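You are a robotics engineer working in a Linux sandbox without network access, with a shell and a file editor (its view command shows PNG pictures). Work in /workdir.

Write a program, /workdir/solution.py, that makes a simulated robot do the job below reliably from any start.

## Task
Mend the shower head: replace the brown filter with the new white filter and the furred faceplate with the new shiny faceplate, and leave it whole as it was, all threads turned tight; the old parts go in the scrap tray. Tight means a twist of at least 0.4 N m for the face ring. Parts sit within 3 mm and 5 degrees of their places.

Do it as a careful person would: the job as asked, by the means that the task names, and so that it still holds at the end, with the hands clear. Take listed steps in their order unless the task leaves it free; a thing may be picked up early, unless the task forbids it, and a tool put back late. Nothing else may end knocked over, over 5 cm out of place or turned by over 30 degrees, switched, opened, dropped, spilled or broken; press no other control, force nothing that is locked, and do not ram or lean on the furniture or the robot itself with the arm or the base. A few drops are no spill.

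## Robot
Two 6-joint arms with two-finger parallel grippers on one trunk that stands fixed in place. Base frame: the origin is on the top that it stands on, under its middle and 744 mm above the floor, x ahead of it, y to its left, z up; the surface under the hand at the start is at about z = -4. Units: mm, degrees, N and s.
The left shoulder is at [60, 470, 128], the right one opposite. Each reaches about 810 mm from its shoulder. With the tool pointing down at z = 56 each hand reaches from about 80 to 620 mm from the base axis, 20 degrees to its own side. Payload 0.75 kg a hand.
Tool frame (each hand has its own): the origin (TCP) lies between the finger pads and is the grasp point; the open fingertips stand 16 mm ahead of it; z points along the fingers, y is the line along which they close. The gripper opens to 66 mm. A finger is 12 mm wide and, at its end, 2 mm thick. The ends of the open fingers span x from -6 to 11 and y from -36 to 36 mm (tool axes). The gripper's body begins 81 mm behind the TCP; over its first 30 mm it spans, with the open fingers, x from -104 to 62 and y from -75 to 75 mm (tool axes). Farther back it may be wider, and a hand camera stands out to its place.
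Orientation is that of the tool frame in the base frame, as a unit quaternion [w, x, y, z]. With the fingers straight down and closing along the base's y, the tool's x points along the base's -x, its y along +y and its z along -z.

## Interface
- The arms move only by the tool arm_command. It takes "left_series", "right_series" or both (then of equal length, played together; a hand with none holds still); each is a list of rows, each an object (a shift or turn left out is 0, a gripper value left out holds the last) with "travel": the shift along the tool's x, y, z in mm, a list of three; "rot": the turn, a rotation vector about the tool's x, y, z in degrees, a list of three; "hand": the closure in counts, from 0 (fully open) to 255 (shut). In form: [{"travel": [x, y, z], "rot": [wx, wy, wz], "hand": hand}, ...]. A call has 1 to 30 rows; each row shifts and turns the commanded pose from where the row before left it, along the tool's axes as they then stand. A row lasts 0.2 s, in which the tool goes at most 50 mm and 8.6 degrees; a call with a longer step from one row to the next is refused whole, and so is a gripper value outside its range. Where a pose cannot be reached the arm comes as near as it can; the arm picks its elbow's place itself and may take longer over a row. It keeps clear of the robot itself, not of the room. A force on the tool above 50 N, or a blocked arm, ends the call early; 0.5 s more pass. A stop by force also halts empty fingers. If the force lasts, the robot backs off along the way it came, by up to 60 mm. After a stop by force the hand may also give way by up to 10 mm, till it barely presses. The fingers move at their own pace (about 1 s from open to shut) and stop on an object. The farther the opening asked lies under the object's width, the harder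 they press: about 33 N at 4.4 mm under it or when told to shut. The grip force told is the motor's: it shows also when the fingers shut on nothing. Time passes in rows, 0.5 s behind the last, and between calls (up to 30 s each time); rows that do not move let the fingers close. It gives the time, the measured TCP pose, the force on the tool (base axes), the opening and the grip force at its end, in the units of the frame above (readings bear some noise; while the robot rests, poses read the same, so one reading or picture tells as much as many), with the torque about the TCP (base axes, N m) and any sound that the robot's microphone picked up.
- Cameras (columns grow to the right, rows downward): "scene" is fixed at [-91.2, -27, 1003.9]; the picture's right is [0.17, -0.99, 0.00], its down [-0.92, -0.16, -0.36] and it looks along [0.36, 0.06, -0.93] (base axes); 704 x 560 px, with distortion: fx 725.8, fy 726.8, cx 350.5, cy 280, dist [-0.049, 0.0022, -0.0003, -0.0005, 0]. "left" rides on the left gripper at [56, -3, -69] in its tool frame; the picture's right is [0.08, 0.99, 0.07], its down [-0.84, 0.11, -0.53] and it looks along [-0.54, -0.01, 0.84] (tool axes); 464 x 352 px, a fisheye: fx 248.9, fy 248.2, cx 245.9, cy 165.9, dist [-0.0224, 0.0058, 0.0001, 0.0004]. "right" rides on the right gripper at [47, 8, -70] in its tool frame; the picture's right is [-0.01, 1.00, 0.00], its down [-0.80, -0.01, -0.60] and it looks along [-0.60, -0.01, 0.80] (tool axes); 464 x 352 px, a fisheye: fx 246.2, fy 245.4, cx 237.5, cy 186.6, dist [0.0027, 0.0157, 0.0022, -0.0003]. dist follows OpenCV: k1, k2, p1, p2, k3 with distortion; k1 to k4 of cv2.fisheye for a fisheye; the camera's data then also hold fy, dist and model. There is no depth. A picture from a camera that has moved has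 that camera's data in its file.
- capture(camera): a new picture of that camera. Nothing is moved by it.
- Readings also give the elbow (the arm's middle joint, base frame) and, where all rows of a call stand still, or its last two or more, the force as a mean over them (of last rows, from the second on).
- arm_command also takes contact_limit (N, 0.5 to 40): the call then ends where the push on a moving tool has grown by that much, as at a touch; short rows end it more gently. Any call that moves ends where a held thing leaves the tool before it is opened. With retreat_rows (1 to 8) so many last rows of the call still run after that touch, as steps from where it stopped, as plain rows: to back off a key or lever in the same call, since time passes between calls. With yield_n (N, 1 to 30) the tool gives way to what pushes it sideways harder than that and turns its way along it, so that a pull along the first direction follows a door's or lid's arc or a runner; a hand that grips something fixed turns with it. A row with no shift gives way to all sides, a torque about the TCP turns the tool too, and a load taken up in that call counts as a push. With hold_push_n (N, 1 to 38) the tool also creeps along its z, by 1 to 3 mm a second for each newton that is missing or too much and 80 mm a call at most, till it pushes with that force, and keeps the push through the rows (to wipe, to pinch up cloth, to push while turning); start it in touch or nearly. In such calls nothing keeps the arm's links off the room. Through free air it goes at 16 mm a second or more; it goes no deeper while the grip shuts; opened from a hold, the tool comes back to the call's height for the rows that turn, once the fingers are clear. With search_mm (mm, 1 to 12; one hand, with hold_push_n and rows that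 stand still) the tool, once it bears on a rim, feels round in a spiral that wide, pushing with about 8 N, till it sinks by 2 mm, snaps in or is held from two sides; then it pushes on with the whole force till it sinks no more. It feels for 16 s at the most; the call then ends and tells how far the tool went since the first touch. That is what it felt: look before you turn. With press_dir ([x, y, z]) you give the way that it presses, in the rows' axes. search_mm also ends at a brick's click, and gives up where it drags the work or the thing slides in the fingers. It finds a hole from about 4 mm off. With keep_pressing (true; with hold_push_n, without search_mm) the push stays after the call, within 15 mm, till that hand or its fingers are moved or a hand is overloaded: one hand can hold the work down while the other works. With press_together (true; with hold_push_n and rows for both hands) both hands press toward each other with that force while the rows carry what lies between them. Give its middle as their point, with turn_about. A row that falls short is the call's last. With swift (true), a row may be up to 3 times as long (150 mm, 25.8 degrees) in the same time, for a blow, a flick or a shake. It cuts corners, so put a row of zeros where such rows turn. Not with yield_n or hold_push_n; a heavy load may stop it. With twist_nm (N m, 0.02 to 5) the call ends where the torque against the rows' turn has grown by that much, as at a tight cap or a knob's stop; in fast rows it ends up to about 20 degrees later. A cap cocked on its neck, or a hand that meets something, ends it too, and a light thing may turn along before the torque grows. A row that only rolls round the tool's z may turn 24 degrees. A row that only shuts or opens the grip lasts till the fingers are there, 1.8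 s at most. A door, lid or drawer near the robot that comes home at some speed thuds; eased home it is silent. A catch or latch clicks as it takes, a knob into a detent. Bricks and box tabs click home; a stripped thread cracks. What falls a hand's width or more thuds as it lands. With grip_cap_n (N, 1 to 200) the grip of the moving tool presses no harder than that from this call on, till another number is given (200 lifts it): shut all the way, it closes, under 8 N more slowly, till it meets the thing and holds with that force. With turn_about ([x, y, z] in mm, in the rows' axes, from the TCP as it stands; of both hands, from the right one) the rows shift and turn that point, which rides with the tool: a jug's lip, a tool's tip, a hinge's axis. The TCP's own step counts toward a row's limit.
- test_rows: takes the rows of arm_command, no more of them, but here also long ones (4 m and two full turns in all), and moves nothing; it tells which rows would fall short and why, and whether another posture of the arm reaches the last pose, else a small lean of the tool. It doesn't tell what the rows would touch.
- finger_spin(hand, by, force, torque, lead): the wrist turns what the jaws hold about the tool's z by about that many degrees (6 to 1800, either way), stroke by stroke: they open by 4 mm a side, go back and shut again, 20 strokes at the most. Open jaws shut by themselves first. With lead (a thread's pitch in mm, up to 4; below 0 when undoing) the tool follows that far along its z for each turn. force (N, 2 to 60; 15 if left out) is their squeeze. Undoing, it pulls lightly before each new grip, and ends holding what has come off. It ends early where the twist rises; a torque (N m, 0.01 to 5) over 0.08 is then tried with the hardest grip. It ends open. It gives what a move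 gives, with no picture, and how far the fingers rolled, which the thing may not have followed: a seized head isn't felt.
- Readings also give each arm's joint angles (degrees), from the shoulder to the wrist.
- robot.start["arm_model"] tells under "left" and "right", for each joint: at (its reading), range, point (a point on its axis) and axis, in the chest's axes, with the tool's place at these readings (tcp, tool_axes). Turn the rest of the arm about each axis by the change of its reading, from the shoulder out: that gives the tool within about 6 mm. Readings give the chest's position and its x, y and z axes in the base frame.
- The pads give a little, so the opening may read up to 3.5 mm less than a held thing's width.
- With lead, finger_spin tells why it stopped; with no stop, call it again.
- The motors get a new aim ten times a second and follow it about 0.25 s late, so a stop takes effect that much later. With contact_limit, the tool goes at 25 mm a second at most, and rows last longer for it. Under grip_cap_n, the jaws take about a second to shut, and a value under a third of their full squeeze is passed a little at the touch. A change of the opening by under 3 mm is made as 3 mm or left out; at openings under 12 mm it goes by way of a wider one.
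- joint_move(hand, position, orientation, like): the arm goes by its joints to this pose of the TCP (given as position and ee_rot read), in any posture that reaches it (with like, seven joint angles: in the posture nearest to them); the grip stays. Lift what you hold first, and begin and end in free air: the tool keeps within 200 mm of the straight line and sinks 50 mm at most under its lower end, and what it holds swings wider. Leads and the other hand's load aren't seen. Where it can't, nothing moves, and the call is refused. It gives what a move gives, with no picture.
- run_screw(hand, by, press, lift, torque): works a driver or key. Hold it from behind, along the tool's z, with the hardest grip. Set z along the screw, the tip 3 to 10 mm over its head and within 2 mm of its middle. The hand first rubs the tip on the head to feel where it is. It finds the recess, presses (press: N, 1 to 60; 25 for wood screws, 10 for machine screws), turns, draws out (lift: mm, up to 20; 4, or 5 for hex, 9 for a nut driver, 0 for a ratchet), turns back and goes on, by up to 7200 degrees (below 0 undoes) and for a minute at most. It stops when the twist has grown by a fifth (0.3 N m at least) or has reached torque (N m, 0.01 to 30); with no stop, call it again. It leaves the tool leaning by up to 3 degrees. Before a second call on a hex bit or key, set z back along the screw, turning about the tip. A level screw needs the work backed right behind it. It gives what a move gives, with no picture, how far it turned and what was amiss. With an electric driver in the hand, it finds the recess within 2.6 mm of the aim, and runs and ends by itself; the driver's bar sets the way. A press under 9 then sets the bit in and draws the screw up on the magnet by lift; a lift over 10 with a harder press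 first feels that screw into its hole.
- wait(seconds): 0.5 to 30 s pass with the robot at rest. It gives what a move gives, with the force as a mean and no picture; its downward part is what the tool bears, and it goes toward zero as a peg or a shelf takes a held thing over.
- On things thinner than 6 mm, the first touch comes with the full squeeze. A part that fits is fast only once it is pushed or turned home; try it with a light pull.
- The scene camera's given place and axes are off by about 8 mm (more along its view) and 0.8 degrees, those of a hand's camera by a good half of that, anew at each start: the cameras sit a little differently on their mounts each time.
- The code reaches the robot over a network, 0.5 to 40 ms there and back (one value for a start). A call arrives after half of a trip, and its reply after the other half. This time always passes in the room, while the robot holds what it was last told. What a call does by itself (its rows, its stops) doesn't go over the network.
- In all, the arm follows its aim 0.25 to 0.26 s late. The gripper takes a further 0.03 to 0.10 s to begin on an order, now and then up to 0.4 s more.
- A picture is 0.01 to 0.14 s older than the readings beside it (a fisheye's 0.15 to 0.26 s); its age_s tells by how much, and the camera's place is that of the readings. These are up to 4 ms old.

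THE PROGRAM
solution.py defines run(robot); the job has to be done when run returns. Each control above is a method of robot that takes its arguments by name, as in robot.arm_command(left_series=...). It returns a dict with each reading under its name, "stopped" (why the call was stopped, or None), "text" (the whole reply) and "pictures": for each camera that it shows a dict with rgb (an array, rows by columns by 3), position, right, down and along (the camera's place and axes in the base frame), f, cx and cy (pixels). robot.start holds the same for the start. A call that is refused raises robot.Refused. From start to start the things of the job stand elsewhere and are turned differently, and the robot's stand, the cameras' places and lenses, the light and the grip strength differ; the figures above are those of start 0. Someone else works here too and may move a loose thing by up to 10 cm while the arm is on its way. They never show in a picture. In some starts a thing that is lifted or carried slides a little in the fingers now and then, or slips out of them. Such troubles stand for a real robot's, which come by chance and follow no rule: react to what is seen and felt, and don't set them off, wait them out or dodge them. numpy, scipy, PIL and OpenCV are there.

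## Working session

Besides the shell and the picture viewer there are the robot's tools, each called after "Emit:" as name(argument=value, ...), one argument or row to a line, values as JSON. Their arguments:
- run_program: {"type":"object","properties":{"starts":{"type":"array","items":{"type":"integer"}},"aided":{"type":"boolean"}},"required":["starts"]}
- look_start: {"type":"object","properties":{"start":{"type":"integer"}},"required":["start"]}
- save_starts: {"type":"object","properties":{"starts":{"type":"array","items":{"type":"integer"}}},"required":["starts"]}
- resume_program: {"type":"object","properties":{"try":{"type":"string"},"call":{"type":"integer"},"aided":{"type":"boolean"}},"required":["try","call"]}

Start 0 reads:
clock: 0.0
left_position: [306.5, 177.1, 297.1]
left_ee_rot: [-0.007, 0.002, 1.0, 0.009]
left_wrist_force: [0.0, 0.4, 0.8]
left_torque: [-0.02, -0.02, 0.01]
left_grip_width: 66.0
left_finger_force: 0.1
left_joint angles: [49.9, 7.4, 0.0, 67.3, 0.0, 106.6, 49.6]
left_elbow: [123.0, 395.0, 418.0]
right_position: [344.1, -72.0, 249.6]
right_ee_rot: [-0.008, -0.004, 1.0, -0.01]
right_wrist_force: [-0.3, 1.2, 0.0]
right_torque: [0.02, -0.03, -0.07]
right_grip_width: 66.0
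right_finger_force: 0.0
right_joint angles: [54.5, 32.5, 0.0, 38.0, 0.1, 111.0, 53.9]
right_elbow: [183.1, -298.0, 348.9]
chest position: [-0.0, 0.1, 128.1]
chest axes: [[1.0, -0.0002, 0.0], [0.0002, 1.0, 0.0], [0.0, 0.0, 1.0]]
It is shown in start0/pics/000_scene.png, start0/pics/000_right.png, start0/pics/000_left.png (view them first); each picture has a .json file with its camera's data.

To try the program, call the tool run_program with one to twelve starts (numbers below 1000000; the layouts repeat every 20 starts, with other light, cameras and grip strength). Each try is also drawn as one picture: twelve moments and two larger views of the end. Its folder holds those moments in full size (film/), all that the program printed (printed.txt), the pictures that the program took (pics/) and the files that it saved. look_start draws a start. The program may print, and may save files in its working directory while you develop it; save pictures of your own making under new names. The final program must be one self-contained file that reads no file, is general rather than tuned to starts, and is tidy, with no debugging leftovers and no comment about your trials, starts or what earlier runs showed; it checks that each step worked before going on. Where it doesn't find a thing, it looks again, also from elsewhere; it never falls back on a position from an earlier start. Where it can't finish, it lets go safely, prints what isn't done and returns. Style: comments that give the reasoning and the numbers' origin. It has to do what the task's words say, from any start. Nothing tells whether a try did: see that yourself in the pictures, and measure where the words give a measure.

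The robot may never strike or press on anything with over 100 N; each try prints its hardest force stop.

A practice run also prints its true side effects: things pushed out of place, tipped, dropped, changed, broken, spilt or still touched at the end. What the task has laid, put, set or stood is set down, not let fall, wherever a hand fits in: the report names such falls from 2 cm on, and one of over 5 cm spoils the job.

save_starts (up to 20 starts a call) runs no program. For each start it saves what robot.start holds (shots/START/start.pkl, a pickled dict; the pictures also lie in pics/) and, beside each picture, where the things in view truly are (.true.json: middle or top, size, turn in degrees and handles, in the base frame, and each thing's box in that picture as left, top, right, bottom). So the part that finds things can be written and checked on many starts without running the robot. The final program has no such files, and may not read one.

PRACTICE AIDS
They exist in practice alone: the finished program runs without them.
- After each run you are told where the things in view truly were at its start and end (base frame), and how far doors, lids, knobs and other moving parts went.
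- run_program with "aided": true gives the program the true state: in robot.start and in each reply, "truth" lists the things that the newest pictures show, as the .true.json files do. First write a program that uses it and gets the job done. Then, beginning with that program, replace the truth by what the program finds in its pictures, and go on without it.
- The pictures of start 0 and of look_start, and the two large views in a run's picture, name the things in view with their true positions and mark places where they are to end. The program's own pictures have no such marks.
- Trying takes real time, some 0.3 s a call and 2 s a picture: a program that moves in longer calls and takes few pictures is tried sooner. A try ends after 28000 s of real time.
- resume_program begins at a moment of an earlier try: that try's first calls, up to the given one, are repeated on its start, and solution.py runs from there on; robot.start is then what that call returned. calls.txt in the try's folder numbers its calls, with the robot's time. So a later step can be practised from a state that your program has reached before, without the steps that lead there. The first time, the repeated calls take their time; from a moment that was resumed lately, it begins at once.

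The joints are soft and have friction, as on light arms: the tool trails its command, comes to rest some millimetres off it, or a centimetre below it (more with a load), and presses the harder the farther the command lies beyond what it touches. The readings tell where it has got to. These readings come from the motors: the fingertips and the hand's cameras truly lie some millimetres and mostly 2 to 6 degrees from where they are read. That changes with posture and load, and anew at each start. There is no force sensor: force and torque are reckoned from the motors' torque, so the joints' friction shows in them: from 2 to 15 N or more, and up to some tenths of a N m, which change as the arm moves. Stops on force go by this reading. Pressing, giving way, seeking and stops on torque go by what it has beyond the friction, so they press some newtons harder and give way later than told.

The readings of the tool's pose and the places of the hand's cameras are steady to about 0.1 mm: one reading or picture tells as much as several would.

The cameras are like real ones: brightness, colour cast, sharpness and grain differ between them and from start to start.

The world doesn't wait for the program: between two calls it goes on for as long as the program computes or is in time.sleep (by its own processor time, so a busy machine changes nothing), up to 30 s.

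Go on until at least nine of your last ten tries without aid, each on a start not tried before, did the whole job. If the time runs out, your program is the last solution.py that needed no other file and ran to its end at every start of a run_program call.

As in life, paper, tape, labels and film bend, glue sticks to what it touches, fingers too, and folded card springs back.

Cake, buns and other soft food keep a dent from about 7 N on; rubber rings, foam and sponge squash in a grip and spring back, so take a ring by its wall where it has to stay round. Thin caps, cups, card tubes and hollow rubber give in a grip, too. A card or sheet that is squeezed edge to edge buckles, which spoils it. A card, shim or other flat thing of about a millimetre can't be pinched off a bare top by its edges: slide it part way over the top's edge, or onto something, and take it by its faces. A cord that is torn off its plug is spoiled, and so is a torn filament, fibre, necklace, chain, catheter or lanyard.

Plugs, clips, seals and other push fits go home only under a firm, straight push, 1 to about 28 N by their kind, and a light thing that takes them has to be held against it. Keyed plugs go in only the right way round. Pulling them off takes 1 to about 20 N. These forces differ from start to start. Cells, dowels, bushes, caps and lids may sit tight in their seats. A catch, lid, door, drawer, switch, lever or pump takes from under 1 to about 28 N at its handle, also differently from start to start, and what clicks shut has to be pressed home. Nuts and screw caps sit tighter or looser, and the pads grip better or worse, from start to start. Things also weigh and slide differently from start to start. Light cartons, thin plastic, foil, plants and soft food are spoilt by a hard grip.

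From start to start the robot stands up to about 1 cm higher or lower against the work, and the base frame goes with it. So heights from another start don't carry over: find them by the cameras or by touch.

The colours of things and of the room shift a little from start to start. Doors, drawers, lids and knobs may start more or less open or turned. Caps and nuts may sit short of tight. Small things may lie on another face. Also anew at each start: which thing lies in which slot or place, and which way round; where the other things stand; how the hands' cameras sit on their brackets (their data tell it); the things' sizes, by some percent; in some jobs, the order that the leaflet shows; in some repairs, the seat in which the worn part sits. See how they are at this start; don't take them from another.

```bash
cd /workdir; ls -laR . | head -50; cat start0/pics/*.json; nproc; free -g; python3 -c "import cv2, scipy, numpy; print(cv2.__version__, scipy.__version__, numpy.__version__)"; pip list 2>/dev/null
```

```text
.:
total 16
drwxr-xr-x  4 agent agent 4096 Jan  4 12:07 .
drwxr-xr-x 22 root  root  4096 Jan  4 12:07 ..
drwxr-xr-x  2 agent agent 4096 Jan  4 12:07 pics
drwxr-xr-x  3 agent agent 4096 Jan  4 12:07 start0

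./pics:
total 8
drwxr-xr-x 2 agent agent 4096 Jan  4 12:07 .
drwxr-xr-x 4 agent agent 4096 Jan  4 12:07 ..

./start0:
total 12
drwxr-xr-x 3 agent agent 4096 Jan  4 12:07 .
drwxr-xr-x 4 agent agent 4096 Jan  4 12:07 ..
drwxr-xr-x 2 agent agent 4096 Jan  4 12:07 pics

./start0/pics:
total 980
drwxr-xr-x 2 agent agent   4096 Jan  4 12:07 .
drwxr-xr-x 3 agent agent   4096 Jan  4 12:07 ..
-rw-r--r-- 1 agent agent    273 Jan  1  1970 000_left.json
-rw-r--r-- 1 agent agent 214561 Jan  1  1970 000_left.png
-rw-r--r-- 1 agent agent    272 Jan  1  1970 000_right.json
-rw-r--r-- 1 agent agent 225136 Jan  1  1970 000_right.png
-rw-r--r-- 1 agent agent    274 Jan  1  1970 000_scene.json
-rw-r--r-- 1 agent agent 540506 Jan  1  1970 000_scene.png
{"position": [251.7, 171.6, 366.5], "right": [-0.0817, 0.9953, -0.0519], "down": [0.8473, 0.0968, 0.5222], "along": [0.5248, -0.0014, -0.8513], "f": 248.9, "cx": 245.9, "cy": 165.9, "fy": 248.2, "dist": [-0.0224, 0.0058, 0.0001, 0.0004], "model": "fisheye", "age_s": 0.196}{"position": [298.9, -63.1, 318.9], "right": [0.0039, 0.9998, -0.0187], "down": [0.8108, 0.0078, 0.5852], "along": [0.5852, -0.0175, -0.8107], "f": 246.2, "cx": 237.5, "cy": 186.6, "fy": 245.4, "dist": [0.0027, 0.0157, 0.0022, -0.0003], "model": "fisheye", "age_s": 0.192}{"position": [-91.2, -27.0, 1003.9], "right": [0.1667, -0.986, 0.0], "down": [-0.9193, -0.1554, -0.3615], "along": [0.3565, 0.0603, -0.9324], "f": 725.8, "cx": 350.5, "cy": 280.0, "fy": 726.8, "dist": [-0.049, 0.0022, -0.0003, -0.0005, 0], "model": "radial", "age_s": 0.052}2
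               total        used        free      shared  buff/cache   available
Mem:               3           0           3           0           0           3
Swap:              0           0           0
4.12.0 1.16.1 2.3.5
```

View /workdir/start0/pics/000_scene.png

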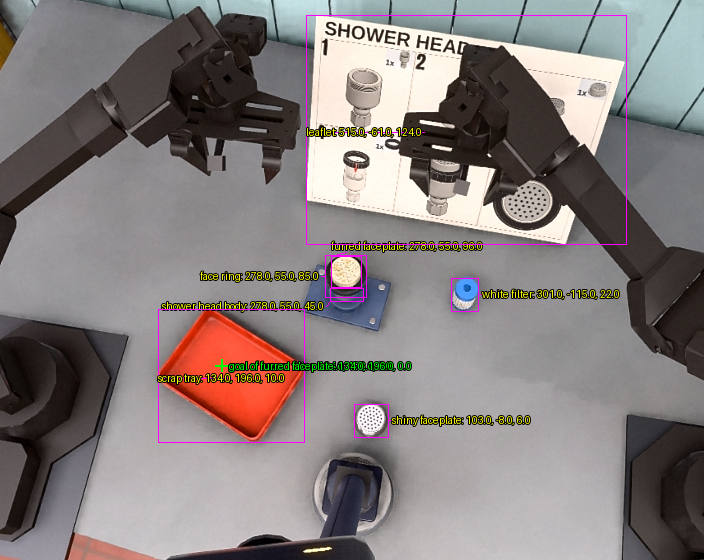

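View /workdir/start0/pics/000_right.png

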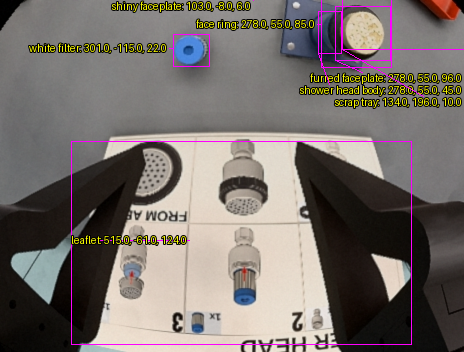

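View /workdir/start0/pics/000_left.png

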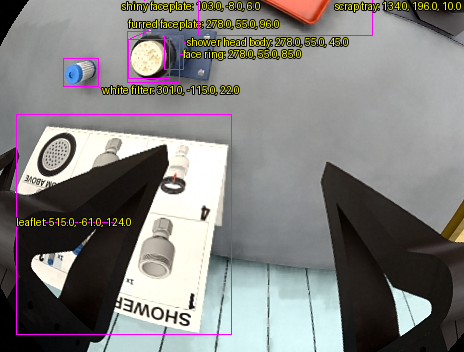

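Emit:
save_starts(
  starts=[0,1,2,3,4,5,6,7,8,9,10,11,12,13,14,15,16,17,18,19],
)

```text
shots/0: start.pkl, pics/000_scene.true.json, pics/000_right.true.json, pics/000_left.true.json
shots/1: start.pkl, pics/000_scene.true.json, pics/000_right.true.json, pics/000_left.true.json
shots/2: start.pkl, pics/000_scene.true.json, pics/000_right.true.json, pics/000_left.true.json
shots/3: start.pkl, pics/000_scene.true.json, pics/000_right.true.json, pics/000_left.true.json
shots/4: start.pkl, pics/000_scene.true.json, pics/000_right.true.json, pics/000_left.true.json
shots/5: start.pkl, pics/000_scene.true.json, pics/000_right.true.json, pics/000_left.true.json
shots/6: start.pkl, pics/000_scene.true.json, pics/000_right.true.json, pics/000_left.true.json
shots/7: start.pkl, pics/000_scene.true.json, pics/000_right.true.json, pics/000_left.true.json
shots/8: start.pkl, pics/000_scene.true.json, pics/000_right.true.json, pics/000_left.true.json
shots/9: start.pkl, pics/000_scene.true.json, pics/000_right.true.json, pics/000_left.true.json
shots/10: start.pkl, pics/000_scene.true.json, pics/000_right.true.json, pics/000_left.true.json
shots/11: start.pkl, pics/000_scene.true.json, pics/000_right.true.json, pics/000_left.true.json
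shots/12: start.pkl, pics/000_scene.true.json, pics/000_right.true.json, pics/000_left.true.json
shots/13: start.pkl, pics/000_scene.true.json, pics/000_right.true.json, pics/000_left.true.json
shots/14: start.pkl, pics/000_scene.true.json, pics/000_right.true.json, pics/000_left.true.json
shots/15: start.pkl, pics/000_scene.true.json, pics/000_right.true.json, pics/000_left.true.json
shots/16: start.pkl, pics/000_scene.true.json, pics/000_right.true.json, pics/000_left.true.json
shots/17: start.pkl, pics/000_scene.true.json, pics/000_right.true.json, pics/000_left.true.json
shots/18: start.pkl, pics/000_scene.true.json, pics/000_right.true.json, pics/000_left.true.json
shots/19: start.pkl, pics/000_scene.true.json, pics/000_right.true.json, pics/000_left.true.json
```

```bash
cd /workdir; ls shots/0 shots/0/pics; cat shots/0/pics/000_scene.true.json; echo; python3 -c "
import pickle
d=pickle.load(open('shots/0/start.pkl','rb'))
for k,v in d.items():
    if k=='pictures':
        for c,p in v.items(): print(c,{a:(b if a!='rgb' else b.shape) for a,b in p.items()})
    else: print(k,repr(v))
"
python3 -c "
import json
for s in range(20):
    t=json.load(open(f'/workdir/shots/{s}/pics/000_scene.true.json'))
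    print(s,t if s==1 else '')
"
```

```text
shots/0:
pics
start.pkl

shots/0/pics:
000_left.json
000_left.png
000_left.true.json
000_right.json
000_right.png
000_right.true.json
000_scene.json
000_scene.png
000_scene.true.json
{"time_s": 0.0, "things": [{"name": "white filter", "centre": [301.0, -115.0, 22.0], "size": [33.0, 33.0, 52.0], "yaw": -47.0, "tilt": 0, "foot_top_z": [-4.0, 48.0], "box": [451, 278, 478, 311]}, {"name": "shiny faceplate", "centre": [103.0, -8.0, 6.0], "size": [48.0, 48.0, 19.0], "yaw": 15.0, "tilt": 0, "foot_top_z": [-4.0, 15.0], "box": [354, 404, 388, 437]}, {"name": "face ring", "centre": [278.0, 55.0, 85.0], "size": [56.0, 55.0, 16.0], "yaw": -96.0, "tilt": 0, "foot_top_z": [77.0, 93.0], "box": [325, 255, 366, 297]}, {"name": "furred faceplate", "centre": [278.0, 55.0, 96.0], "size": [48.0, 48.0, 19.0], "yaw": -96.0, "tilt": 0, "foot_top_z": [86.0, 106.0], "box": [331, 256, 361, 287]}, {"name": "scrap", "top": [134.0, 196.0, 0.0], "size": [166.0, 120.0], "yaw": -113.0}, {"name": "leaflet", "centre": [515.0, -61.0, 124.0], "size": [406.0, 186.0, 257.0], "yaw": -92.0, "tilt": 0, "foot_top_z": [-4.0, 253.0], "box": [306, 15, 626, 244]}, {"name": "shower head body", "centre": [278.0, 55.0, 45.0], "size": [48.0, 48.0, 82.0], "yaw": -96.0, "tilt": 0, "foot_top_z": [4.0, 86.0], "box": [330, 288, 363, 301]}, {"name": "scrap tray", "centre": [134.0, 196.0, 10.0], "size": [172.0, 126.0, 28.0], "yaw": -113.0, "tilt": 0, "foot_top_z": [-4.0, 24.0], "box": [158, 309, 304, 442]}]}
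stopped None
text 'clock: 0.0\nleft_position: [306.5, 177.1, 297.1]\nleft_ee_rot: [-0.007, 0.002, 1.0, 0.009]\nleft_wrist_force: [0.0, 0.4, 0.8]\nleft_torque: [-0.02, -0.02, 0.01]\nleft_grip_width: 66.0\nleft_finger_force: 0.1\nleft_joint angles: [49.9, 7.4, 0.0, 67.3, 0.0, 106.6, 49.6]\nleft_elbow: [123.0, 395.0, 418.0]\nright_position: [344.1, -72.0, 249.6]\nright_ee_rot: [-0.008, -0.004, 1.0, -0.01]\nright_wrist_force: [-0.3, 1.2, 0.0]\nright_torque: [0.02, -0.03, -0.07]\nright_grip_width: 66.0\nright_finger_force: 0.0\nright_joint angles: [54.5, 32.5, 0.0, 38.0, 0.1, 111.0, 53.9]\nright_elbow: [183.1, -298.0, 348.9]\nchest position: [-0.0, 0.1, 128.1]\nchest axes: [[1.0, -0.0002, 0.0], [0.0002, 1.0, 0.0], [0.0, 0.0, 1.0]]'
clock 0.0
left_position [306.5, 177.1, 297.1]
left_ee_rot [-0.007, 0.002, 1.0, 0.009]
left_wrist_force [0.0, 0.4, 0.8]
left_torque [-0.02, -0.02, 0.01]
left_grip_width 66.0
left_finger_force 0.1
left_joint angles [49.9, 7.4, 0.0, 67.3, 0.0, 106.6, 49.6]
left_elbow [123.0, 395.0, 418.0]
right_position [344.1, -72.0, 249.6]
right_ee_rot [-0.008, -0.004, 1.0, -0.01]
right_wrist_force [-0.3, 1.2, 0.0]
right_torque [0.02, -0.03, -0.07]
right_grip_width 66.0
right_finger_force 0.0
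right_joint angles [54.5, 32.5, 0.0, 38.0, 0.1, 111.0, 53.9]
right_elbow [183.1, -298.0, 348.9]
chest position [-0.0, 0.1, 128.1]
chest axes [[1.0, -0.0002, 0.0], [0.0002, 1.0, 0.0], [0.0, 0.0, 1.0]]
scene {'position': array([ -91.2,  -27. , 1003.9]), 'right': array([ 0.1667, -0.986 ,  0.    ]), 'down': array([-0.9193, -0.1554, -0.3615]), 'along': array([ 0.3565,  0.0603, -0.9324]), 'f': 725.8, 'cx': 350.5, 'cy': 280.0, 'fy': 726.8, 'dist': array([-0.049 ,  0.0022, -0.0003, -0.0005,  0.    ]), 'model': 'radial', 'age_s': 0.052, 'rgb': (560, 704, 3)}
right {'position': array([298.9, -63.1, 318.9]), 'right': array([ 0.0039,  0.9998, -0.0187]), 'down': array([0.8108, 0.0078, 0.5852]), 'along': array([ 0.5852, -0.0175, -0.8107]), 'f': 246.2, 'cx': 237.5, 'cy': 186.6, 'fy': 245.4, 'dist': array([ 0.0027,  0.0157,  0.0022, -0.0003]), 'model': 'fisheye', 'age_s': 0.192, 'rgb': (352, 464, 3)}
left {'position': array([251.7, 171.6, 366.5]), 'right': array([-0.0817,  0.9953, -0.0519]), 'down': array([0.8473, 0.0968, 0.5222]), 'along': array([ 0.5248, -0.0014, -0.8513]), 'f': 248.9, 'cx': 245.9, 'cy': 165.9, 'fy': 248.2, 'dist': array([-0.0224,  0.0058,  0.0001,  0.0004]), 'model': 'fisheye', 'age_s': 0.196, 'rgb': (352, 464, 3)}
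arm_model {'left': {'at': [49.91, 7.45, 0.01, 67.28, 0.03, 106.61, 49.63], 'range': [[-175.0, 175.0], [-104.0, 70.0], [0.0, 0.0], [2.0, 178.0], [-175.0, 175.0], [-105.0, 126.0], [-175.0, 175.0]], 'point': [[60.0, 470.0, -48.0], [60.0, 470.0, 0.0], [60.0, 470.0, 0.0], [123.1, 395.1, 289.8], [247.3, 247.5, 342.5], [309.5, 173.7, 368.8], [307.8, 175.5, 264.1]], 'axis': [[0.0, 0.0, -1.0], [0.765, 0.644, 0.0], [0.0, 0.0, 0.0], [0.765, 0.644, 0.0], [-0.6213, 0.738, -0.2635], [0.7651, 0.6439, -0.0005], [0.0154, -0.0175, 0.9997]], 'slides': [False, False, False, False, False, False, False], 'tcp': [306.4, 177.2, 169.1], 'tool_axes': [[-0.9999, 0.004, 0.0147], [0.0043, 0.9998, 0.0175], [-0.0146, 0.0175, -0.9997]]}, 'right': {'at': [54.47, 32.46, 0.0, 38.04, 0.06, 110.98, 53.88], 'range': [[-175.0, 175.0], [-104.0, 70.0], [0.0, 0.0], [2.0, 178.0], [-175.0, 175.0], [-105.0, 126.0], [-175.0, 175.0]], 'point': [[60.0, -470.0, -48.0], [60.0, -470.0, 0.0], [60.0, -470.0, 0.0], [182.8, -298.1, 221.2], [292.3, -144.6, 288.0], [347.1, -67.9, 321.4], [345.4, -70.1, 216.6]], 'axis': [[0.0, 0.0, 1.0], [-0.8138, 0.5811, 0.0], [0.0, 0.0, 0.0], [-0.8138, 0.5811, 0.0], [0.5478, 0.7671, 0.3338], [-0.814, 0.5808, 0.0009], [-0.0157, -0.0205, -0.9997]], 'slides': [False, False, False, False, False, False, False], 'tcp': [344.0, -72.0, 121.7], 'tool_axes': [[-0.9998, -0.0097, 0.0152], [-0.01, 0.9997, -0.0203], [-0.0149, -0.0205, -0.9997]]}}
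0 
1 {'time_s': 0.0, 'things': [{'name': 'white filter', 'centre': [258.0, -183.0, 16.0], 'size': [32.0, 32.0, 50.0], 'yaw': -73.0, 'tilt': 0, 'foot_top_z': [-9.0, 41.0], 'box': [441, 246, 470, 280]}, {'name': 'shiny faceplate', 'centre': [276.0, -79.0, 0.0], 'size': [46.0, 46.0, 19.0], 'yaw': 134.0, 'tilt': 0, 'foot_top_z': [-9.0, 9.0], 'box': [367, 214, 401, 249]}, {'name': 'face ring', 'centre': [183.0, -72.0, 76.0], 'size': [54.0, 53.0, 15.0], 'yaw': -86.0, 'tilt': 0, 'foot_top_z': [69.0, 84.0], 'box': [332, 255, 378, 301]}, {'name': 'furred faceplate', 'centre': [183.0, -72.0, 86.0], 'size': [46.0, 46.0, 19.0], 'yaw': -86.0, 'tilt': 0, 'foot_top_z': [77.0, 96.0], 'box': [338, 258, 372, 293]}, {'name': 'scrap', 'top': [216.0, 146.0, -5.0], 'size': [161.0, 133.0], 'yaw': -90.0}, {'name': 'leaflet', 'centre': [435.0, -48.0, 123.0], 'size': [420.0, 193.0, 265.0], 'yaw': -90.0, 'tilt': 0, 'foot_top_z': [-9.0, 256.0], 'box': [233, -11, 568, 230]}, {'name': 'shower head body', 'centre': [183.0, -72.0, 38.0], 'size': [46.0, 46.0, 79.0], 'yaw': -86.0, 'tilt': 0, 'foot_top_z': [-2.0, 77.0], 'box': [340, 294, 371, 303]}, {'name': 'scrap tray', 'centre': [216.0, 146.0, 6.0], 'size': [166.0, 139.0, 30.0], 'yaw': -90.0, 'tilt': 0, 'foot_top_z': [-9.0, 21.0], 'box': [133, 152, 284, 285]}]}
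2 
3 
4 
5 
6 
7 
8 
9 
10 
11 
12 
13 
14 
15 
16 
17 
18 
19 
```

```bash
cd /workdir; mkdir -p v; python3 -c "
import cv2,numpy as np
for k in range(2):
  ims=[cv2.resize(cv2.imread(f'shots/{s}/pics/000_scene.png'),None,fx=.7,fy=.7,interpolation=cv2.INTER_AREA) for s in range(12*k,min(20,12*k+12))]
  cv2.imwrite(f'v/m{k}.png',np.vstack([np.hstack(ims[i:i+4]) for i in range(0,len(ims),4)]))
"
```

```text
(no output)
```

View /workdir/v/m0.png

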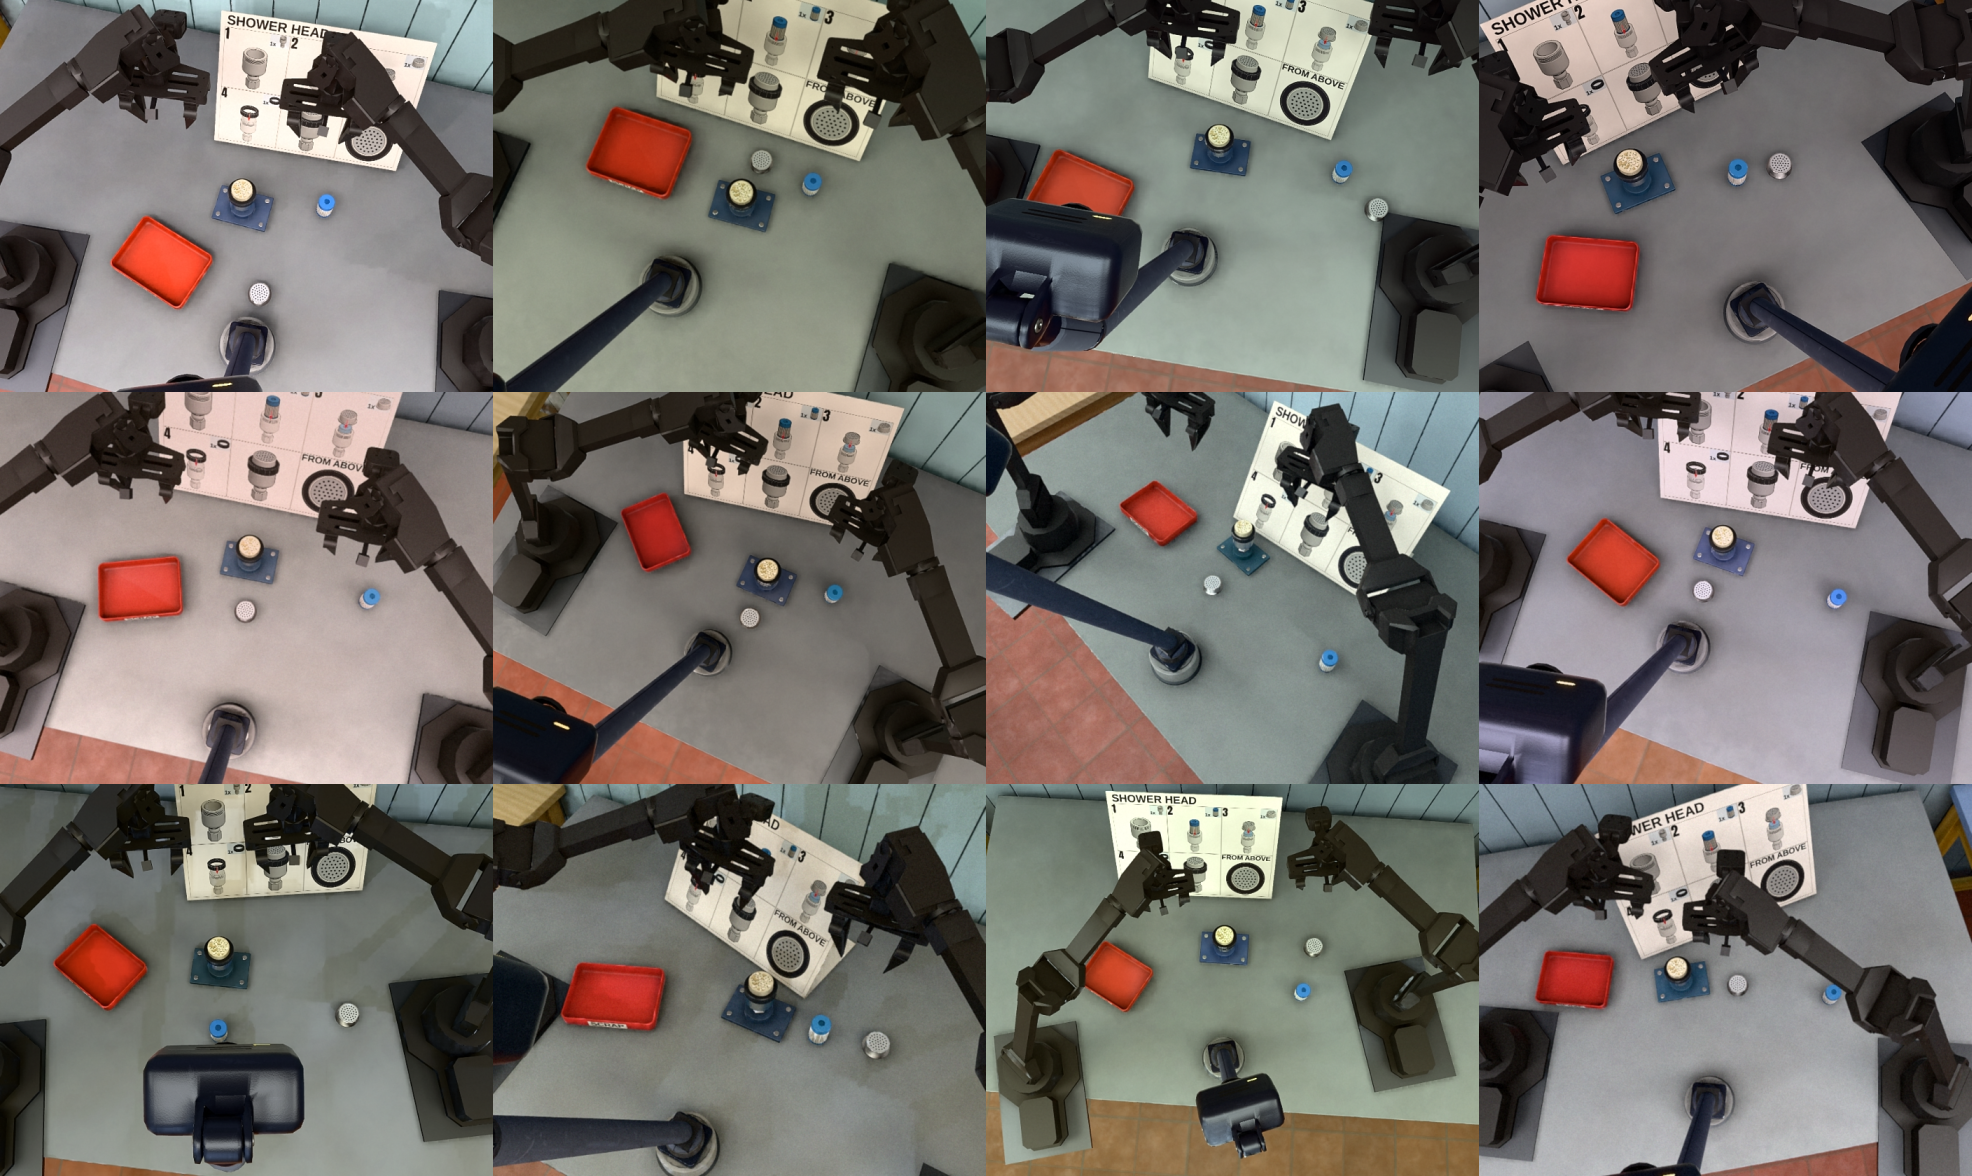

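View /workdir/v/m1.png

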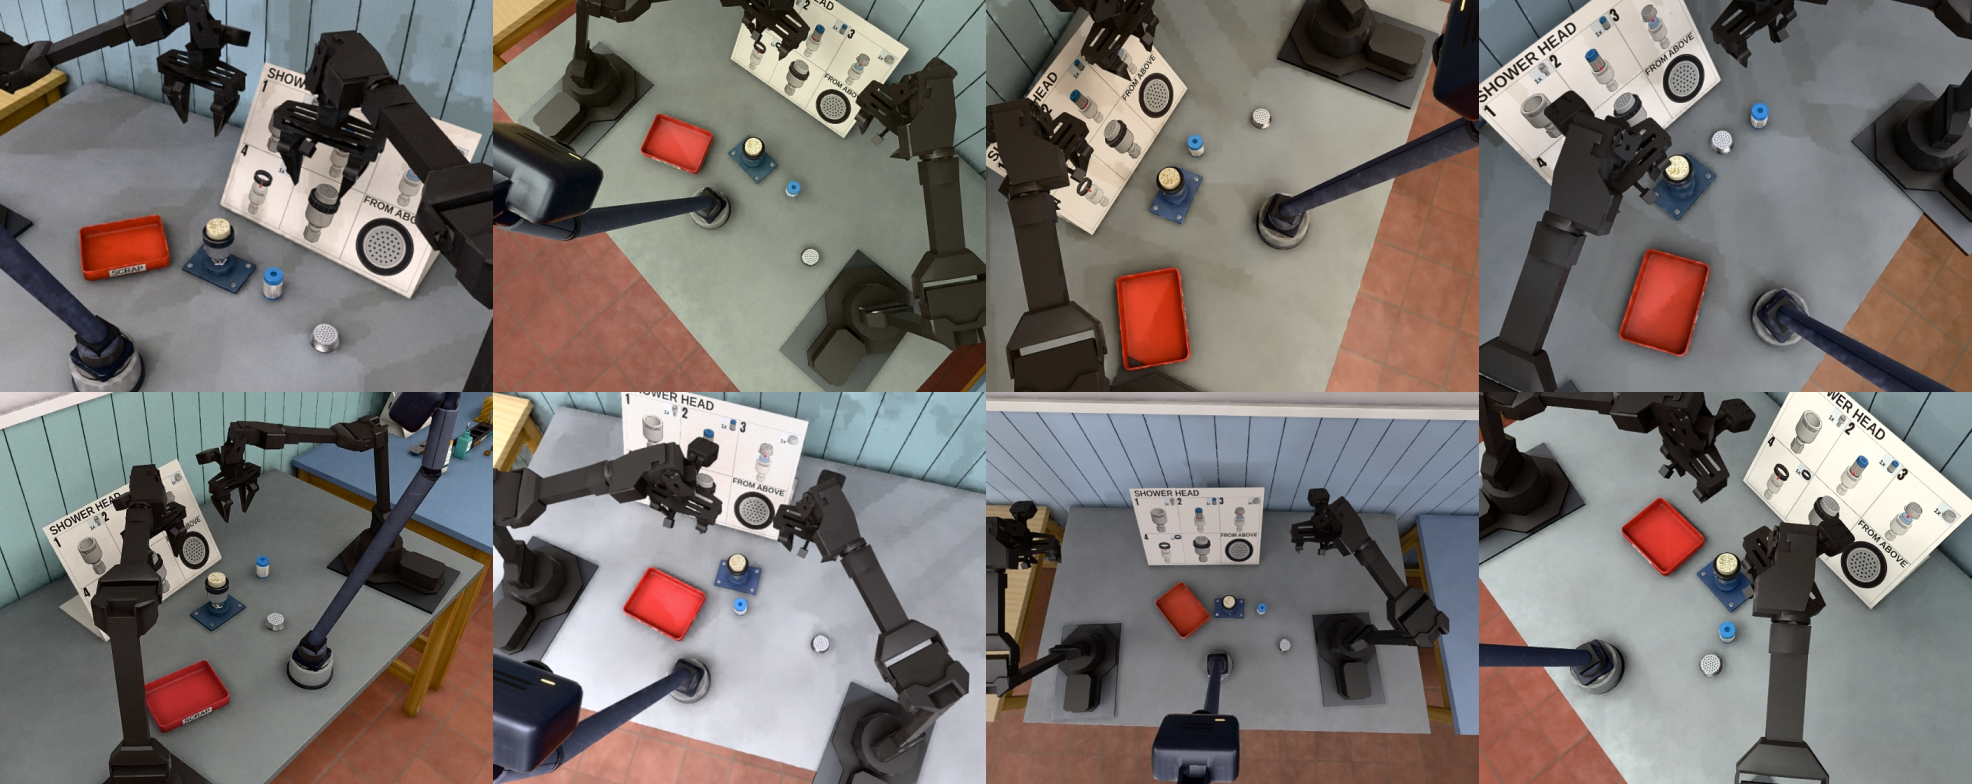

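```bash
cd /workdir; python3 -c "
import json,pickle
for s in range(20):
    t=json.load(open(f'/workdir/shots/{s}/pics/000_scene.true.json'))
    d=pickle.load(open(f'shots/{s}/start.pkl','rb'))
    print(s,d['left_position'],d['right_position'],d['pictures']['scene']['position'],d['pictures']['scene']['f'],d['chest position'])
    for th in sorted(t['things'],key=lambda a:a['name']):
        if th['name']!='scrap': print('   ',th['name'].ljust(18),th.get('centre'),th['size'],th['yaw'],th.get('tilt'),th.get('foot_top_z'))
"
```

```text
0 [306.5, 177.1, 297.1] [344.1, -72.0, 249.6] [ -91.2  -27.  1003.9] 725.8 [-0.0, 0.1, 128.1]
    face ring          [278.0, 55.0, 85.0] [56.0, 55.0, 16.0] -96.0 0 [77.0, 93.0]
    furred faceplate   [278.0, 55.0, 96.0] [48.0, 48.0, 19.0] -96.0 0 [86.0, 106.0]
    leaflet            [515.0, -61.0, 124.0] [406.0, 186.0, 257.0] -92.0 0 [-4.0, 253.0]
    scrap tray         [134.0, 196.0, 10.0] [172.0, 126.0, 28.0] -113.0 0 [-4.0, 24.0]
    shiny faceplate    [103.0, -8.0, 6.0] [48.0, 48.0, 19.0] 15.0 0 [-4.0, 15.0]
    shower head body   [278.0, 55.0, 45.0] [48.0, 48.0, 82.0] -96.0 0 [4.0, 86.0]
    white filter       [301.0, -115.0, 22.0] [33.0, 33.0, 52.0] -47.0 0 [-4.0, 48.0]
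1 [285.9, 33.3, 241.4] [280.8, -216.4, 323.8] [ -32.4 -159.6  936.3] 725.8 [-0.2, 0.2, 128.0]
    face ring          [183.0, -72.0, 76.0] [54.0, 53.0, 15.0] -86.0 0 [69.0, 84.0]
    furred faceplate   [183.0, -72.0, 86.0] [46.0, 46.0, 19.0] -86.0 0 [77.0, 96.0]
    leaflet            [435.0, -48.0, 123.0] [420.0, 193.0, 265.0] -90.0 0 [-9.0, 256.0]
    scrap tray         [216.0, 146.0, 6.0] [166.0, 139.0, 30.0] -90.0 0 [-9.0, 21.0]
    shiny faceplate    [276.0, -79.0, 0.0] [46.0, 46.0, 19.0] 134.0 0 [-9.0, 9.0]
    shower head body   [183.0, -72.0, 38.0] [46.0, 46.0, 79.0] -86.0 0 [-2.0, 77.0]
    white filter       [258.0, -183.0, 16.0] [32.0, 32.0, 50.0] -73.0 0 [-9.0, 41.0]
2 [284.7, 43.7, 269.9] [299.2, -292.2, 324.3] [-149.2 -124.4  996.4] 737.9 [0.1, -0.2, 128.0]
    face ring          [223.0, -14.0, 81.0] [56.0, 54.0, 15.0] -87.0 0 [73.0, 88.0]
    furred faceplate   [223.0, -14.0, 91.0] [47.0, 47.0, 19.0] -87.0 0 [82.0, 101.0]
    leaflet            [428.0, -43.0, 124.0] [417.0, 191.0, 263.0] -99.0 0 [-8.0, 256.0]
    scrap tray         [75.0, 242.0, 6.0] [182.0, 140.0, 27.0] -102.0 0 [-8.0, 20.0]
    shiny faceplate    [170.0, -346.0, 2.0] [47.0, 47.0, 19.0] 48.0 0 [-8.0, 12.0]
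    shower head body   [223.0, -14.0, 41.0] [48.0, 48.0, 82.0] -87.0 0 [0.0, 82.0]
    white filter       [226.0, -263.0, 18.0] [33.0, 33.0, 52.0] 164.0 0 [-8.0, 44.0]
3 [310.0, 169.8, 258.7] [276.9, -77.5, 288.1] [-37.3 118.8 942.5] 740.4 [-0.0, 0.2, 128.0]
    face ring          [322.0, 56.0, 94.0] [60.0, 58.0, 16.0] -98.0 0 [86.0, 102.0]
    furred faceplate   [322.0, 56.0, 106.0] [50.0, 50.0, 21.0] -98.0 0 [95.0, 116.0]
    leaflet            [514.0, -49.0, 130.0] [413.0, 189.0, 261.0] -93.0 0 [0.0, 261.0]
    scrap tray         [213.0, 215.0, 14.0] [167.0, 123.0, 28.0] -126.0 0 [0.0, 28.0]
    shiny faceplate    [208.0, -194.0, 10.0] [50.0, 50.0, 21.0] -124.0 0 [0.0, 20.0]
    shower head body   [322.0, 56.0, 52.0] [51.0, 51.0, 87.0] -98.0 0 [8.0, 95.0]
    white filter       [233.0, -111.0, 28.0] [35.0, 35.0, 55.0] -14.0 0 [0.0, 55.0]
4 [348.9, 229.9, 246.3] [328.9, -125.3, 245.5] [ 44.  -22.5 974.6] 669.8 [-0.0, 0.1, 128.0]
    face ring          [348.0, 50.0, 80.0] [56.0, 55.0, 15.0] -87.0 0 [72.0, 88.0]
    furred faceplate   [348.0, 50.0, 91.0] [47.0, 47.0, 19.0] -87.0 0 [81.0, 100.0]
    leaflet            [583.0, 70.0, 134.0] [450.0, 206.0, 284.0] -88.0 0 [-9.0, 276.0]
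    scrap tray         [228.0, 256.0, 6.0] [172.0, 123.0, 30.0] -70.0 0 [-9.0, 21.0]
    shiny faceplate    [241.0, 31.0, 1.0] [47.0, 47.0, 19.0] 150.0 0 [-9.0, 11.0]
    shower head body   [348.0, 50.0, 40.0] [48.0, 48.0, 82.0] -87.0 0 [-1.0, 81.0]
    white filter       [326.0, -212.0, 17.0] [33.0, 33.0, 52.0] -136.0 0 [-9.0, 44.0]
5 [331.9, 120.5, 255.2] [307.0, -174.7, 255.8] [  14.9 -128.1 1015.7] 608.4 [0.1, -0.2, 128.0]
    face ring          [217.0, -36.0, 93.0] [61.0, 59.0, 17.0] -85.0 0 [84.0, 101.0]
    furred faceplate   [217.0, -36.0, 104.0] [51.0, 51.0, 21.0] -85.0 0 [94.0, 115.0]
    leaflet            [472.0, 68.0, 137.0] [444.0, 203.0, 280.0] -74.0 0 [-4.0, 277.0]
    scrap tray         [190.0, 259.0, 11.0] [168.0, 124.0, 29.0] -128.0 0 [-4.0, 26.0]
    shiny faceplate    [118.0, -45.0, 7.0] [51.0, 51.0, 21.0] 39.0 0 [-4.0, 17.0]
    shower head body   [217.0, -36.0, 49.0] [52.0, 52.0, 89.0] -85.0 0 [5.0, 94.0]
    white filter       [258.0, -190.0, 25.0] [36.0, 36.0, 56.0] -99.0 0 [-4.0, 53.0]
6 [292.2, 200.1, 298.5] [339.5, -89.5, 246.1] [-166.1 -313.6  888.2] 612.4 [0.2, 0.0, 128.0]
    face ring          [310.0, 56.0, 81.0] [55.0, 54.0, 15.0] -98.0 0 [73.0, 88.0]
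    furred faceplate   [310.0, 56.0, 91.0] [47.0, 47.0, 19.0] -98.0 0 [82.0, 101.0]
    leaflet            [476.0, -71.0, 128.0] [427.0, 196.0, 270.0] -91.0 0 [-7.0, 263.0]
    scrap tray         [270.0, 304.0, 6.0] [175.0, 127.0, 27.0] -97.0 0 [-7.0, 20.0]
    shiny faceplate    [190.0, 55.0, 2.0] [47.0, 47.0, 19.0] 179.0 0 [-7.0, 12.0]
    shower head body   [310.0, 56.0, 41.0] [47.0, 47.0, 81.0] -98.0 0 [1.0, 82.0]
    white filter       [187.0, -263.0, 19.0] [33.0, 33.0, 52.0] 57.0 0 [-7.0, 45.0]
7 [335.6, 110.4, 250.5] [312.7, -164.4, 251.8] [ -66.3 -122.6  983.9] 685.6 [-0.0, -0.0, 128.1]
    face ring          [222.0, -30.0, 85.0] [56.0, 54.0, 15.0] -96.0 0 [77.0, 93.0]
    furred faceplate   [222.0, -30.0, 96.0] [47.0, 47.0, 19.0] -96.0 0 [86.0, 105.0]
    leaflet            [425.0, -73.0, 134.0] [436.0, 200.0, 276.0] -86.0 0 [-3.0, 272.0]
    scrap tray         [139.0, 192.0, 11.0] [163.0, 127.0, 29.0] -115.0 0 [-3.0, 25.0]
    shiny faceplate    [125.0, -9.0, 6.0] [47.0, 47.0, 19.0] 65.0 0 [-3.0, 16.0]
    shower head body   [222.0, -30.0, 45.0] [48.0, 48.0, 82.0] -96.0 0 [4.0, 86.0]
    white filter       [170.0, -283.0, 22.0] [33.0, 33.0, 52.0] -7.0 0 [-3.0, 48.0]
8 [339.9, 95.3, 251.2] [320.8, -146.7, 252.2] [-169.6   -3.  1001.4] 733.0 [-0.1, -0.0, 128.1]
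    face ring          [241.0, -11.0, 88.0] [59.0, 58.0, 16.0] -103.0 0 [80.0, 96.0]
    furred faceplate   [241.0, -11.0, 100.0] [50.0, 50.0, 20.0] -103.0 0 [89.0, 110.0]
    leaflet            [496.0, -155.0, 120.0] [398.0, 183.0, 252.0] -93.0 0 [-6.0, 246.0]
    scrap tray         [269.0, 243.0, 8.0] [162.0, 127.0, 27.0] -136.0 0 [-6.0, 21.0]
    shiny faceplate    [108.0, -262.0, 5.0] [50.0, 50.0, 20.0] 129.0 0 [-6.0, 15.0]
    shower head body   [241.0, -11.0, 46.0] [51.0, 51.0, 87.0] -103.0 0 [3.0, 89.0]
    white filter       [96.0, 6.0, 22.0] [35.0, 35.0, 55.0] -99.0 0 [-6.0, 50.0]
9 [335.5, 108.4, 258.7] [325.7, -133.4, 259.2] [-151.4 -182.8  875. ] 711.5 [-0.0, -0.3, 128.1]
    face ring          [292.0, 12.0, 98.0] [62.0, 60.0, 17.0] -88.0 0 [89.0, 106.0]
    furred faceplate   [292.0, 12.0, 109.0] [52.0, 52.0, 21.0] -88.0 0 [99.0, 120.0]
    leaflet            [502.0, 122.0, 128.0] [407.0, 187.0, 257.0] -103.0 0 [-1.0, 257.0]
    scrap tray         [184.0, 282.0, 14.0] [183.0, 132.0, 30.0] -67.0 0 [-1.0, 29.0]
    shiny faceplate    [334.0, -219.0, 10.0] [52.0, 52.0, 21.0] 86.0 0 [-1.0, 21.0]
    shower head body   [292.0, 12.0, 53.0] [53.0, 53.0, 91.0] -88.0 0 [8.0, 99.0]
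    white filter       [300.0, -112.0, 28.0] [36.0, 36.0, 58.0] 27.0 0 [-1.0, 57.0]
10 [344.7, 74.9, 252.7] [316.9, -272.7, 285.3] [ -98.5   18.3 1348. ] 740.4 [-0.0, -0.0, 128.0]
    face ring          [290.0, -58.0, 92.0] [62.0, 61.0, 17.0] -105.0 0 [84.0, 101.0]
    furred faceplate   [290.0, -58.0, 104.0] [53.0, 53.0, 21.0] -105.0 0 [93.0, 115.0]
    leaflet            [547.0, -30.0, 126.0] [419.0, 192.0, 265.0] -103.0 0 [-6.0, 258.0]
    scrap tray         [264.0, 241.0, 8.0] [160.0, 133.0, 29.0] -133.0 0 [-6.0, 23.0]
    shiny faceplate    [247.0, -295.0, 4.0] [53.0, 53.0, 21.0] 64.0 0 [-6.0, 15.0]
    shower head body   [290.0, -58.0, 48.0] [53.0, 53.0, 91.0] -105.0 0 [2.0, 93.0]
    white filter       [127.0, -233.0, 23.0] [36.0, 36.0, 58.0] -105.0 0 [-6.0, 51.0]
11 [305.9, 179.0, 289.9] [285.8, -29.7, 251.9] [ -48.   -47.9 1069.4] 693.7 [-0.0, -0.2, 128.0]
    face ring          [263.0, 88.0, 89.0] [58.0, 57.0, 16.0] -76.0 0 [81.0, 97.0]
    furred faceplate   [263.0, 88.0, 100.0] [49.0, 49.0, 20.0] -76.0 0 [90.0, 110.0]
    leaflet            [503.0, 33.0, 140.0] [452.0, 207.0, 285.0] -63.0 0 [-3.0, 282.0]
    scrap tray         [245.0, 333.0, 10.0] [162.0, 123.0, 27.0] -90.0 0 [-3.0, 24.0]
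    shiny faceplate    [263.0, -40.0, 7.0] [49.0, 49.0, 20.0] -115.0 0 [-3.0, 17.0]
    shower head body   [263.0, 88.0, 48.0] [50.0, 50.0, 85.0] -76.0 0 [5.0, 90.0]
    white filter       [251.0, -251.0, 24.0] [34.0, 34.0, 54.0] 67.0 0 [-3.0, 51.0]
12 [347.1, 64.4, 243.2] [304.2, -179.9, 245.4] [-262.4 -411.7  719.2] 770.4 [-0.0, 0.2, 128.0]
    face ring          [275.0, -17.0, 78.0] [55.0, 54.0, 15.0] -88.0 0 [71.0, 86.0]
    furred faceplate   [275.0, -17.0, 89.0] [47.0, 47.0, 19.0] -88.0 0 [79.0, 98.0]
    leaflet            [503.0, -134.0, 122.0] [417.0, 191.0, 263.0] -94.0 0 [-10.0, 254.0]
    scrap tray         [212.0, 156.0, 4.0] [157.0, 122.0, 27.0] -42.0 0 [-10.0, 18.0]
    shiny faceplate    [238.0, -248.0, 0.0] [47.0, 47.0, 19.0] -174.0 0 [-10.0, 10.0]
    shower head body   [275.0, -17.0, 39.0] [47.0, 47.0, 81.0] -88.0 0 [-2.0, 79.0]
    white filter       [277.0, -127.0, 16.0] [32.0, 32.0, 52.0] -29.0 0 [-10.0, 42.0]
13 [340.0, 95.2, 251.0] [281.0, -215.4, 312.2] [ -82.8 -192.4  999.2] 536.0 [0.0, 0.0, 128.1]
    face ring          [179.0, 3.0, 86.0] [57.0, 56.0, 16.0] -97.0 0 [78.0, 94.0]
    furred faceplate   [179.0, 3.0, 97.0] [48.0, 48.0, 20.0] -97.0 0 [87.0, 107.0]
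    leaflet            [470.0, 53.0, 121.0] [398.0, 182.0, 251.0] -88.0 0 [-5.0, 247.0]
    scrap tray         [77.0, 185.0, 10.0] [166.0, 121.0, 30.0] -71.0 0 [-5.0, 26.0]
    shiny faceplate    [72.0, -279.0, 5.0] [48.0, 48.0, 20.0] -172.0 0 [-5.0, 15.0]
    shower head body   [179.0, 3.0, 45.0] [49.0, 49.0, 84.0] -97.0 0 [3.0, 87.0]
    white filter       [177.0, -134.0, 22.0] [34.0, 34.0, 53.0] 147.0 0 [-5.0, 49.0]
14 [321.5, 146.1, 244.2] [339.1, -93.6, 243.7] [-55.6 273.4 986.2] 700.6 [0.2, -0.0, 127.9]
    face ring          [231.0, 33.0, 78.0] [55.0, 53.0, 15.0] -87.0 0 [70.0, 85.0]
    furred faceplate   [231.0, 33.0, 88.0] [46.0, 46.0, 19.0] -87.0 0 [79.0, 97.0]
    leaflet            [425.0, -16.0, 115.0] [391.0, 179.0, 247.0] -94.0 0 [-9.0, 238.0]
    scrap tray         [154.0, 280.0, 6.0] [176.0, 123.0, 30.0] -56.0 0 [-9.0, 21.0]
    shiny faceplate    [138.0, -203.0, 1.0] [46.0, 46.0, 19.0] -162.0 0 [-9.0, 10.0]
    shower head body   [231.0, 33.0, 39.0] [47.0, 47.0, 80.0] -87.0 0 [-1.0, 79.0]
    white filter       [235.0, -75.0, 17.0] [32.0, 32.0, 51.0] -116.0 0 [-9.0, 42.0]
15 [278.2, 78.3, 274.5] [345.8, -234.1, 254.1] [ 19.3 108.6 932.8] 677.0 [-0.1, -0.0, 127.9]
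    face ring          [323.0, -27.0, 90.0] [59.0, 58.0, 16.0] -79.0 0 [82.0, 98.0]
    furred faceplate   [323.0, -27.0, 101.0] [50.0, 50.0, 21.0] -79.0 0 [91.0, 112.0]
    leaflet            [541.0, -31.0, 128.0] [419.0, 192.0, 265.0] -86.0 0 [-4.0, 261.0]
    scrap tray         [162.0, 143.0, 11.0] [173.0, 128.0, 30.0] -56.0 0 [-4.0, 26.0]
    shiny faceplate    [343.0, -151.0, 6.0] [50.0, 50.0, 21.0] 89.0 0 [-4.0, 16.0]
    shower head body   [323.0, -27.0, 48.0] [51.0, 51.0, 87.0] -79.0 0 [4.0, 91.0]
    white filter       [329.0, -243.0, 24.0] [35.0, 35.0, 55.0] 2.0 0 [-4.0, 51.0]
16 [331.5, 121.4, 252.0] [325.4, -134.6, 252.4] [-364.7  720.2  940.3] 740.4 [0.1, 0.2, 127.7]
    face ring          [302.0, -25.0, 90.0] [61.0, 60.0, 17.0] -97.0 0 [82.0, 99.0]
    furred faceplate   [302.0, -25.0, 102.0] [52.0, 52.0, 21.0] -97.0 0 [91.0, 112.0]
    leaflet            [548.0, 8.0, 132.0] [441.0, 202.0, 278.0] -92.0 0 [-7.0, 271.0]
    scrap tray         [179.0, 240.0, 7.0] [168.0, 125.0, 29.0] -113.0 0 [-7.0, 22.0]
    shiny faceplate    [155.0, -79.0, 3.0] [52.0, 52.0, 21.0] 84.0 0 [-7.0, 14.0]
    shower head body   [302.0, -25.0, 46.0] [52.0, 52.0, 90.0] -97.0 0 [1.0, 91.0]
    white filter       [299.0, -221.0, 21.0] [36.0, 36.0, 57.0] -175.0 0 [-7.0, 50.0]
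17 [268.7, 108.0, 284.4] [323.3, -139.5, 249.1] [ -55.  -170.8 1009.2] 582.1 [-0.1, -0.0, 128.0]
    face ring          [298.0, 6.0, 83.0] [55.0, 53.0, 15.0] -79.0 0 [75.0, 90.0]
    furred faceplate   [298.0, 6.0, 93.0] [46.0, 46.0, 19.0] -79.0 0 [84.0, 103.0]
    leaflet            [513.0, 190.0, 139.0] [454.0, 208.0, 287.0] -82.0 0 [-4.0, 282.0]
    scrap tray         [147.0, 144.0, 9.0] [173.0, 139.0, 27.0] -92.0 0 [-4.0, 23.0]
    shiny faceplate    [221.0, -259.0, 5.0] [46.0, 46.0, 19.0] 69.0 0 [-4.0, 15.0]
    shower head body   [298.0, 6.0, 44.0] [47.0, 47.0, 80.0] -79.0 0 [3.0, 84.0]
    white filter       [219.0, -38.0, 21.0] [32.0, 32.0, 51.0] -130.0 0 [-4.0, 47.0]
18 [300.0, 469.5, 309.6] [300.2, -292.7, 315.7] [ -42.3  -46.8 1068.8] 409.9 [0.0, 0.1, 128.2]
    face ring          [208.0, -48.0, 81.0] [55.0, 54.0, 15.0] -94.0 0 [74.0, 89.0]
    furred faceplate   [208.0, -48.0, 92.0] [47.0, 47.0, 19.0] -94.0 0 [82.0, 101.0]
    leaflet            [490.0, 44.0, 133.0] [441.0, 202.0, 279.0] -92.0 0 [-6.0, 273.0]
    shiny faceplate    [59.0, -245.0, 4.0] [47.0, 47.0, 19.0] 86.0 0 [-6.0, 13.0]
    shower head body   [208.0, -48.0, 42.0] [47.0, 47.0, 81.0] -94.0 0 [2.0, 82.0]
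    white filter       [193.0, -168.0, 20.0] [32.0, 32.0, 51.0] -144.0 0 [-6.0, 45.0]
19 [334.8, 112.3, 250.6] [324.5, -136.8, 250.9] [ 124.3 -300.1  970.5] 648.9 [-0.3, 0.1, 128.1]
    face ring          [333.0, 4.0, 87.0] [58.0, 57.0, 16.0] -84.0 0 [79.0, 95.0]
    furred faceplate   [333.0, 4.0, 98.0] [49.0, 49.0, 20.0] -84.0 0 [88.0, 108.0]
    leaflet            [634.0, -5.0, 131.0] [431.0, 197.0, 272.0] -84.0 0 [-5.0, 267.0]
    scrap tray         [273.0, 177.0, 8.0] [157.0, 127.0, 26.0] -81.0 0 [-5.0, 21.0]
    shiny faceplate    [198.0, -131.0, 5.0] [49.0, 49.0, 20.0] 50.0 0 [-5.0, 15.0]
    shower head body   [333.0, 4.0, 45.0] [50.0, 50.0, 85.0] -84.0 0 [3.0, 88.0]
    white filter       [263.0, -98.0, 22.0] [34.0, 34.0, 54.0] -30.0 0 [-5.0, 49.0]
```

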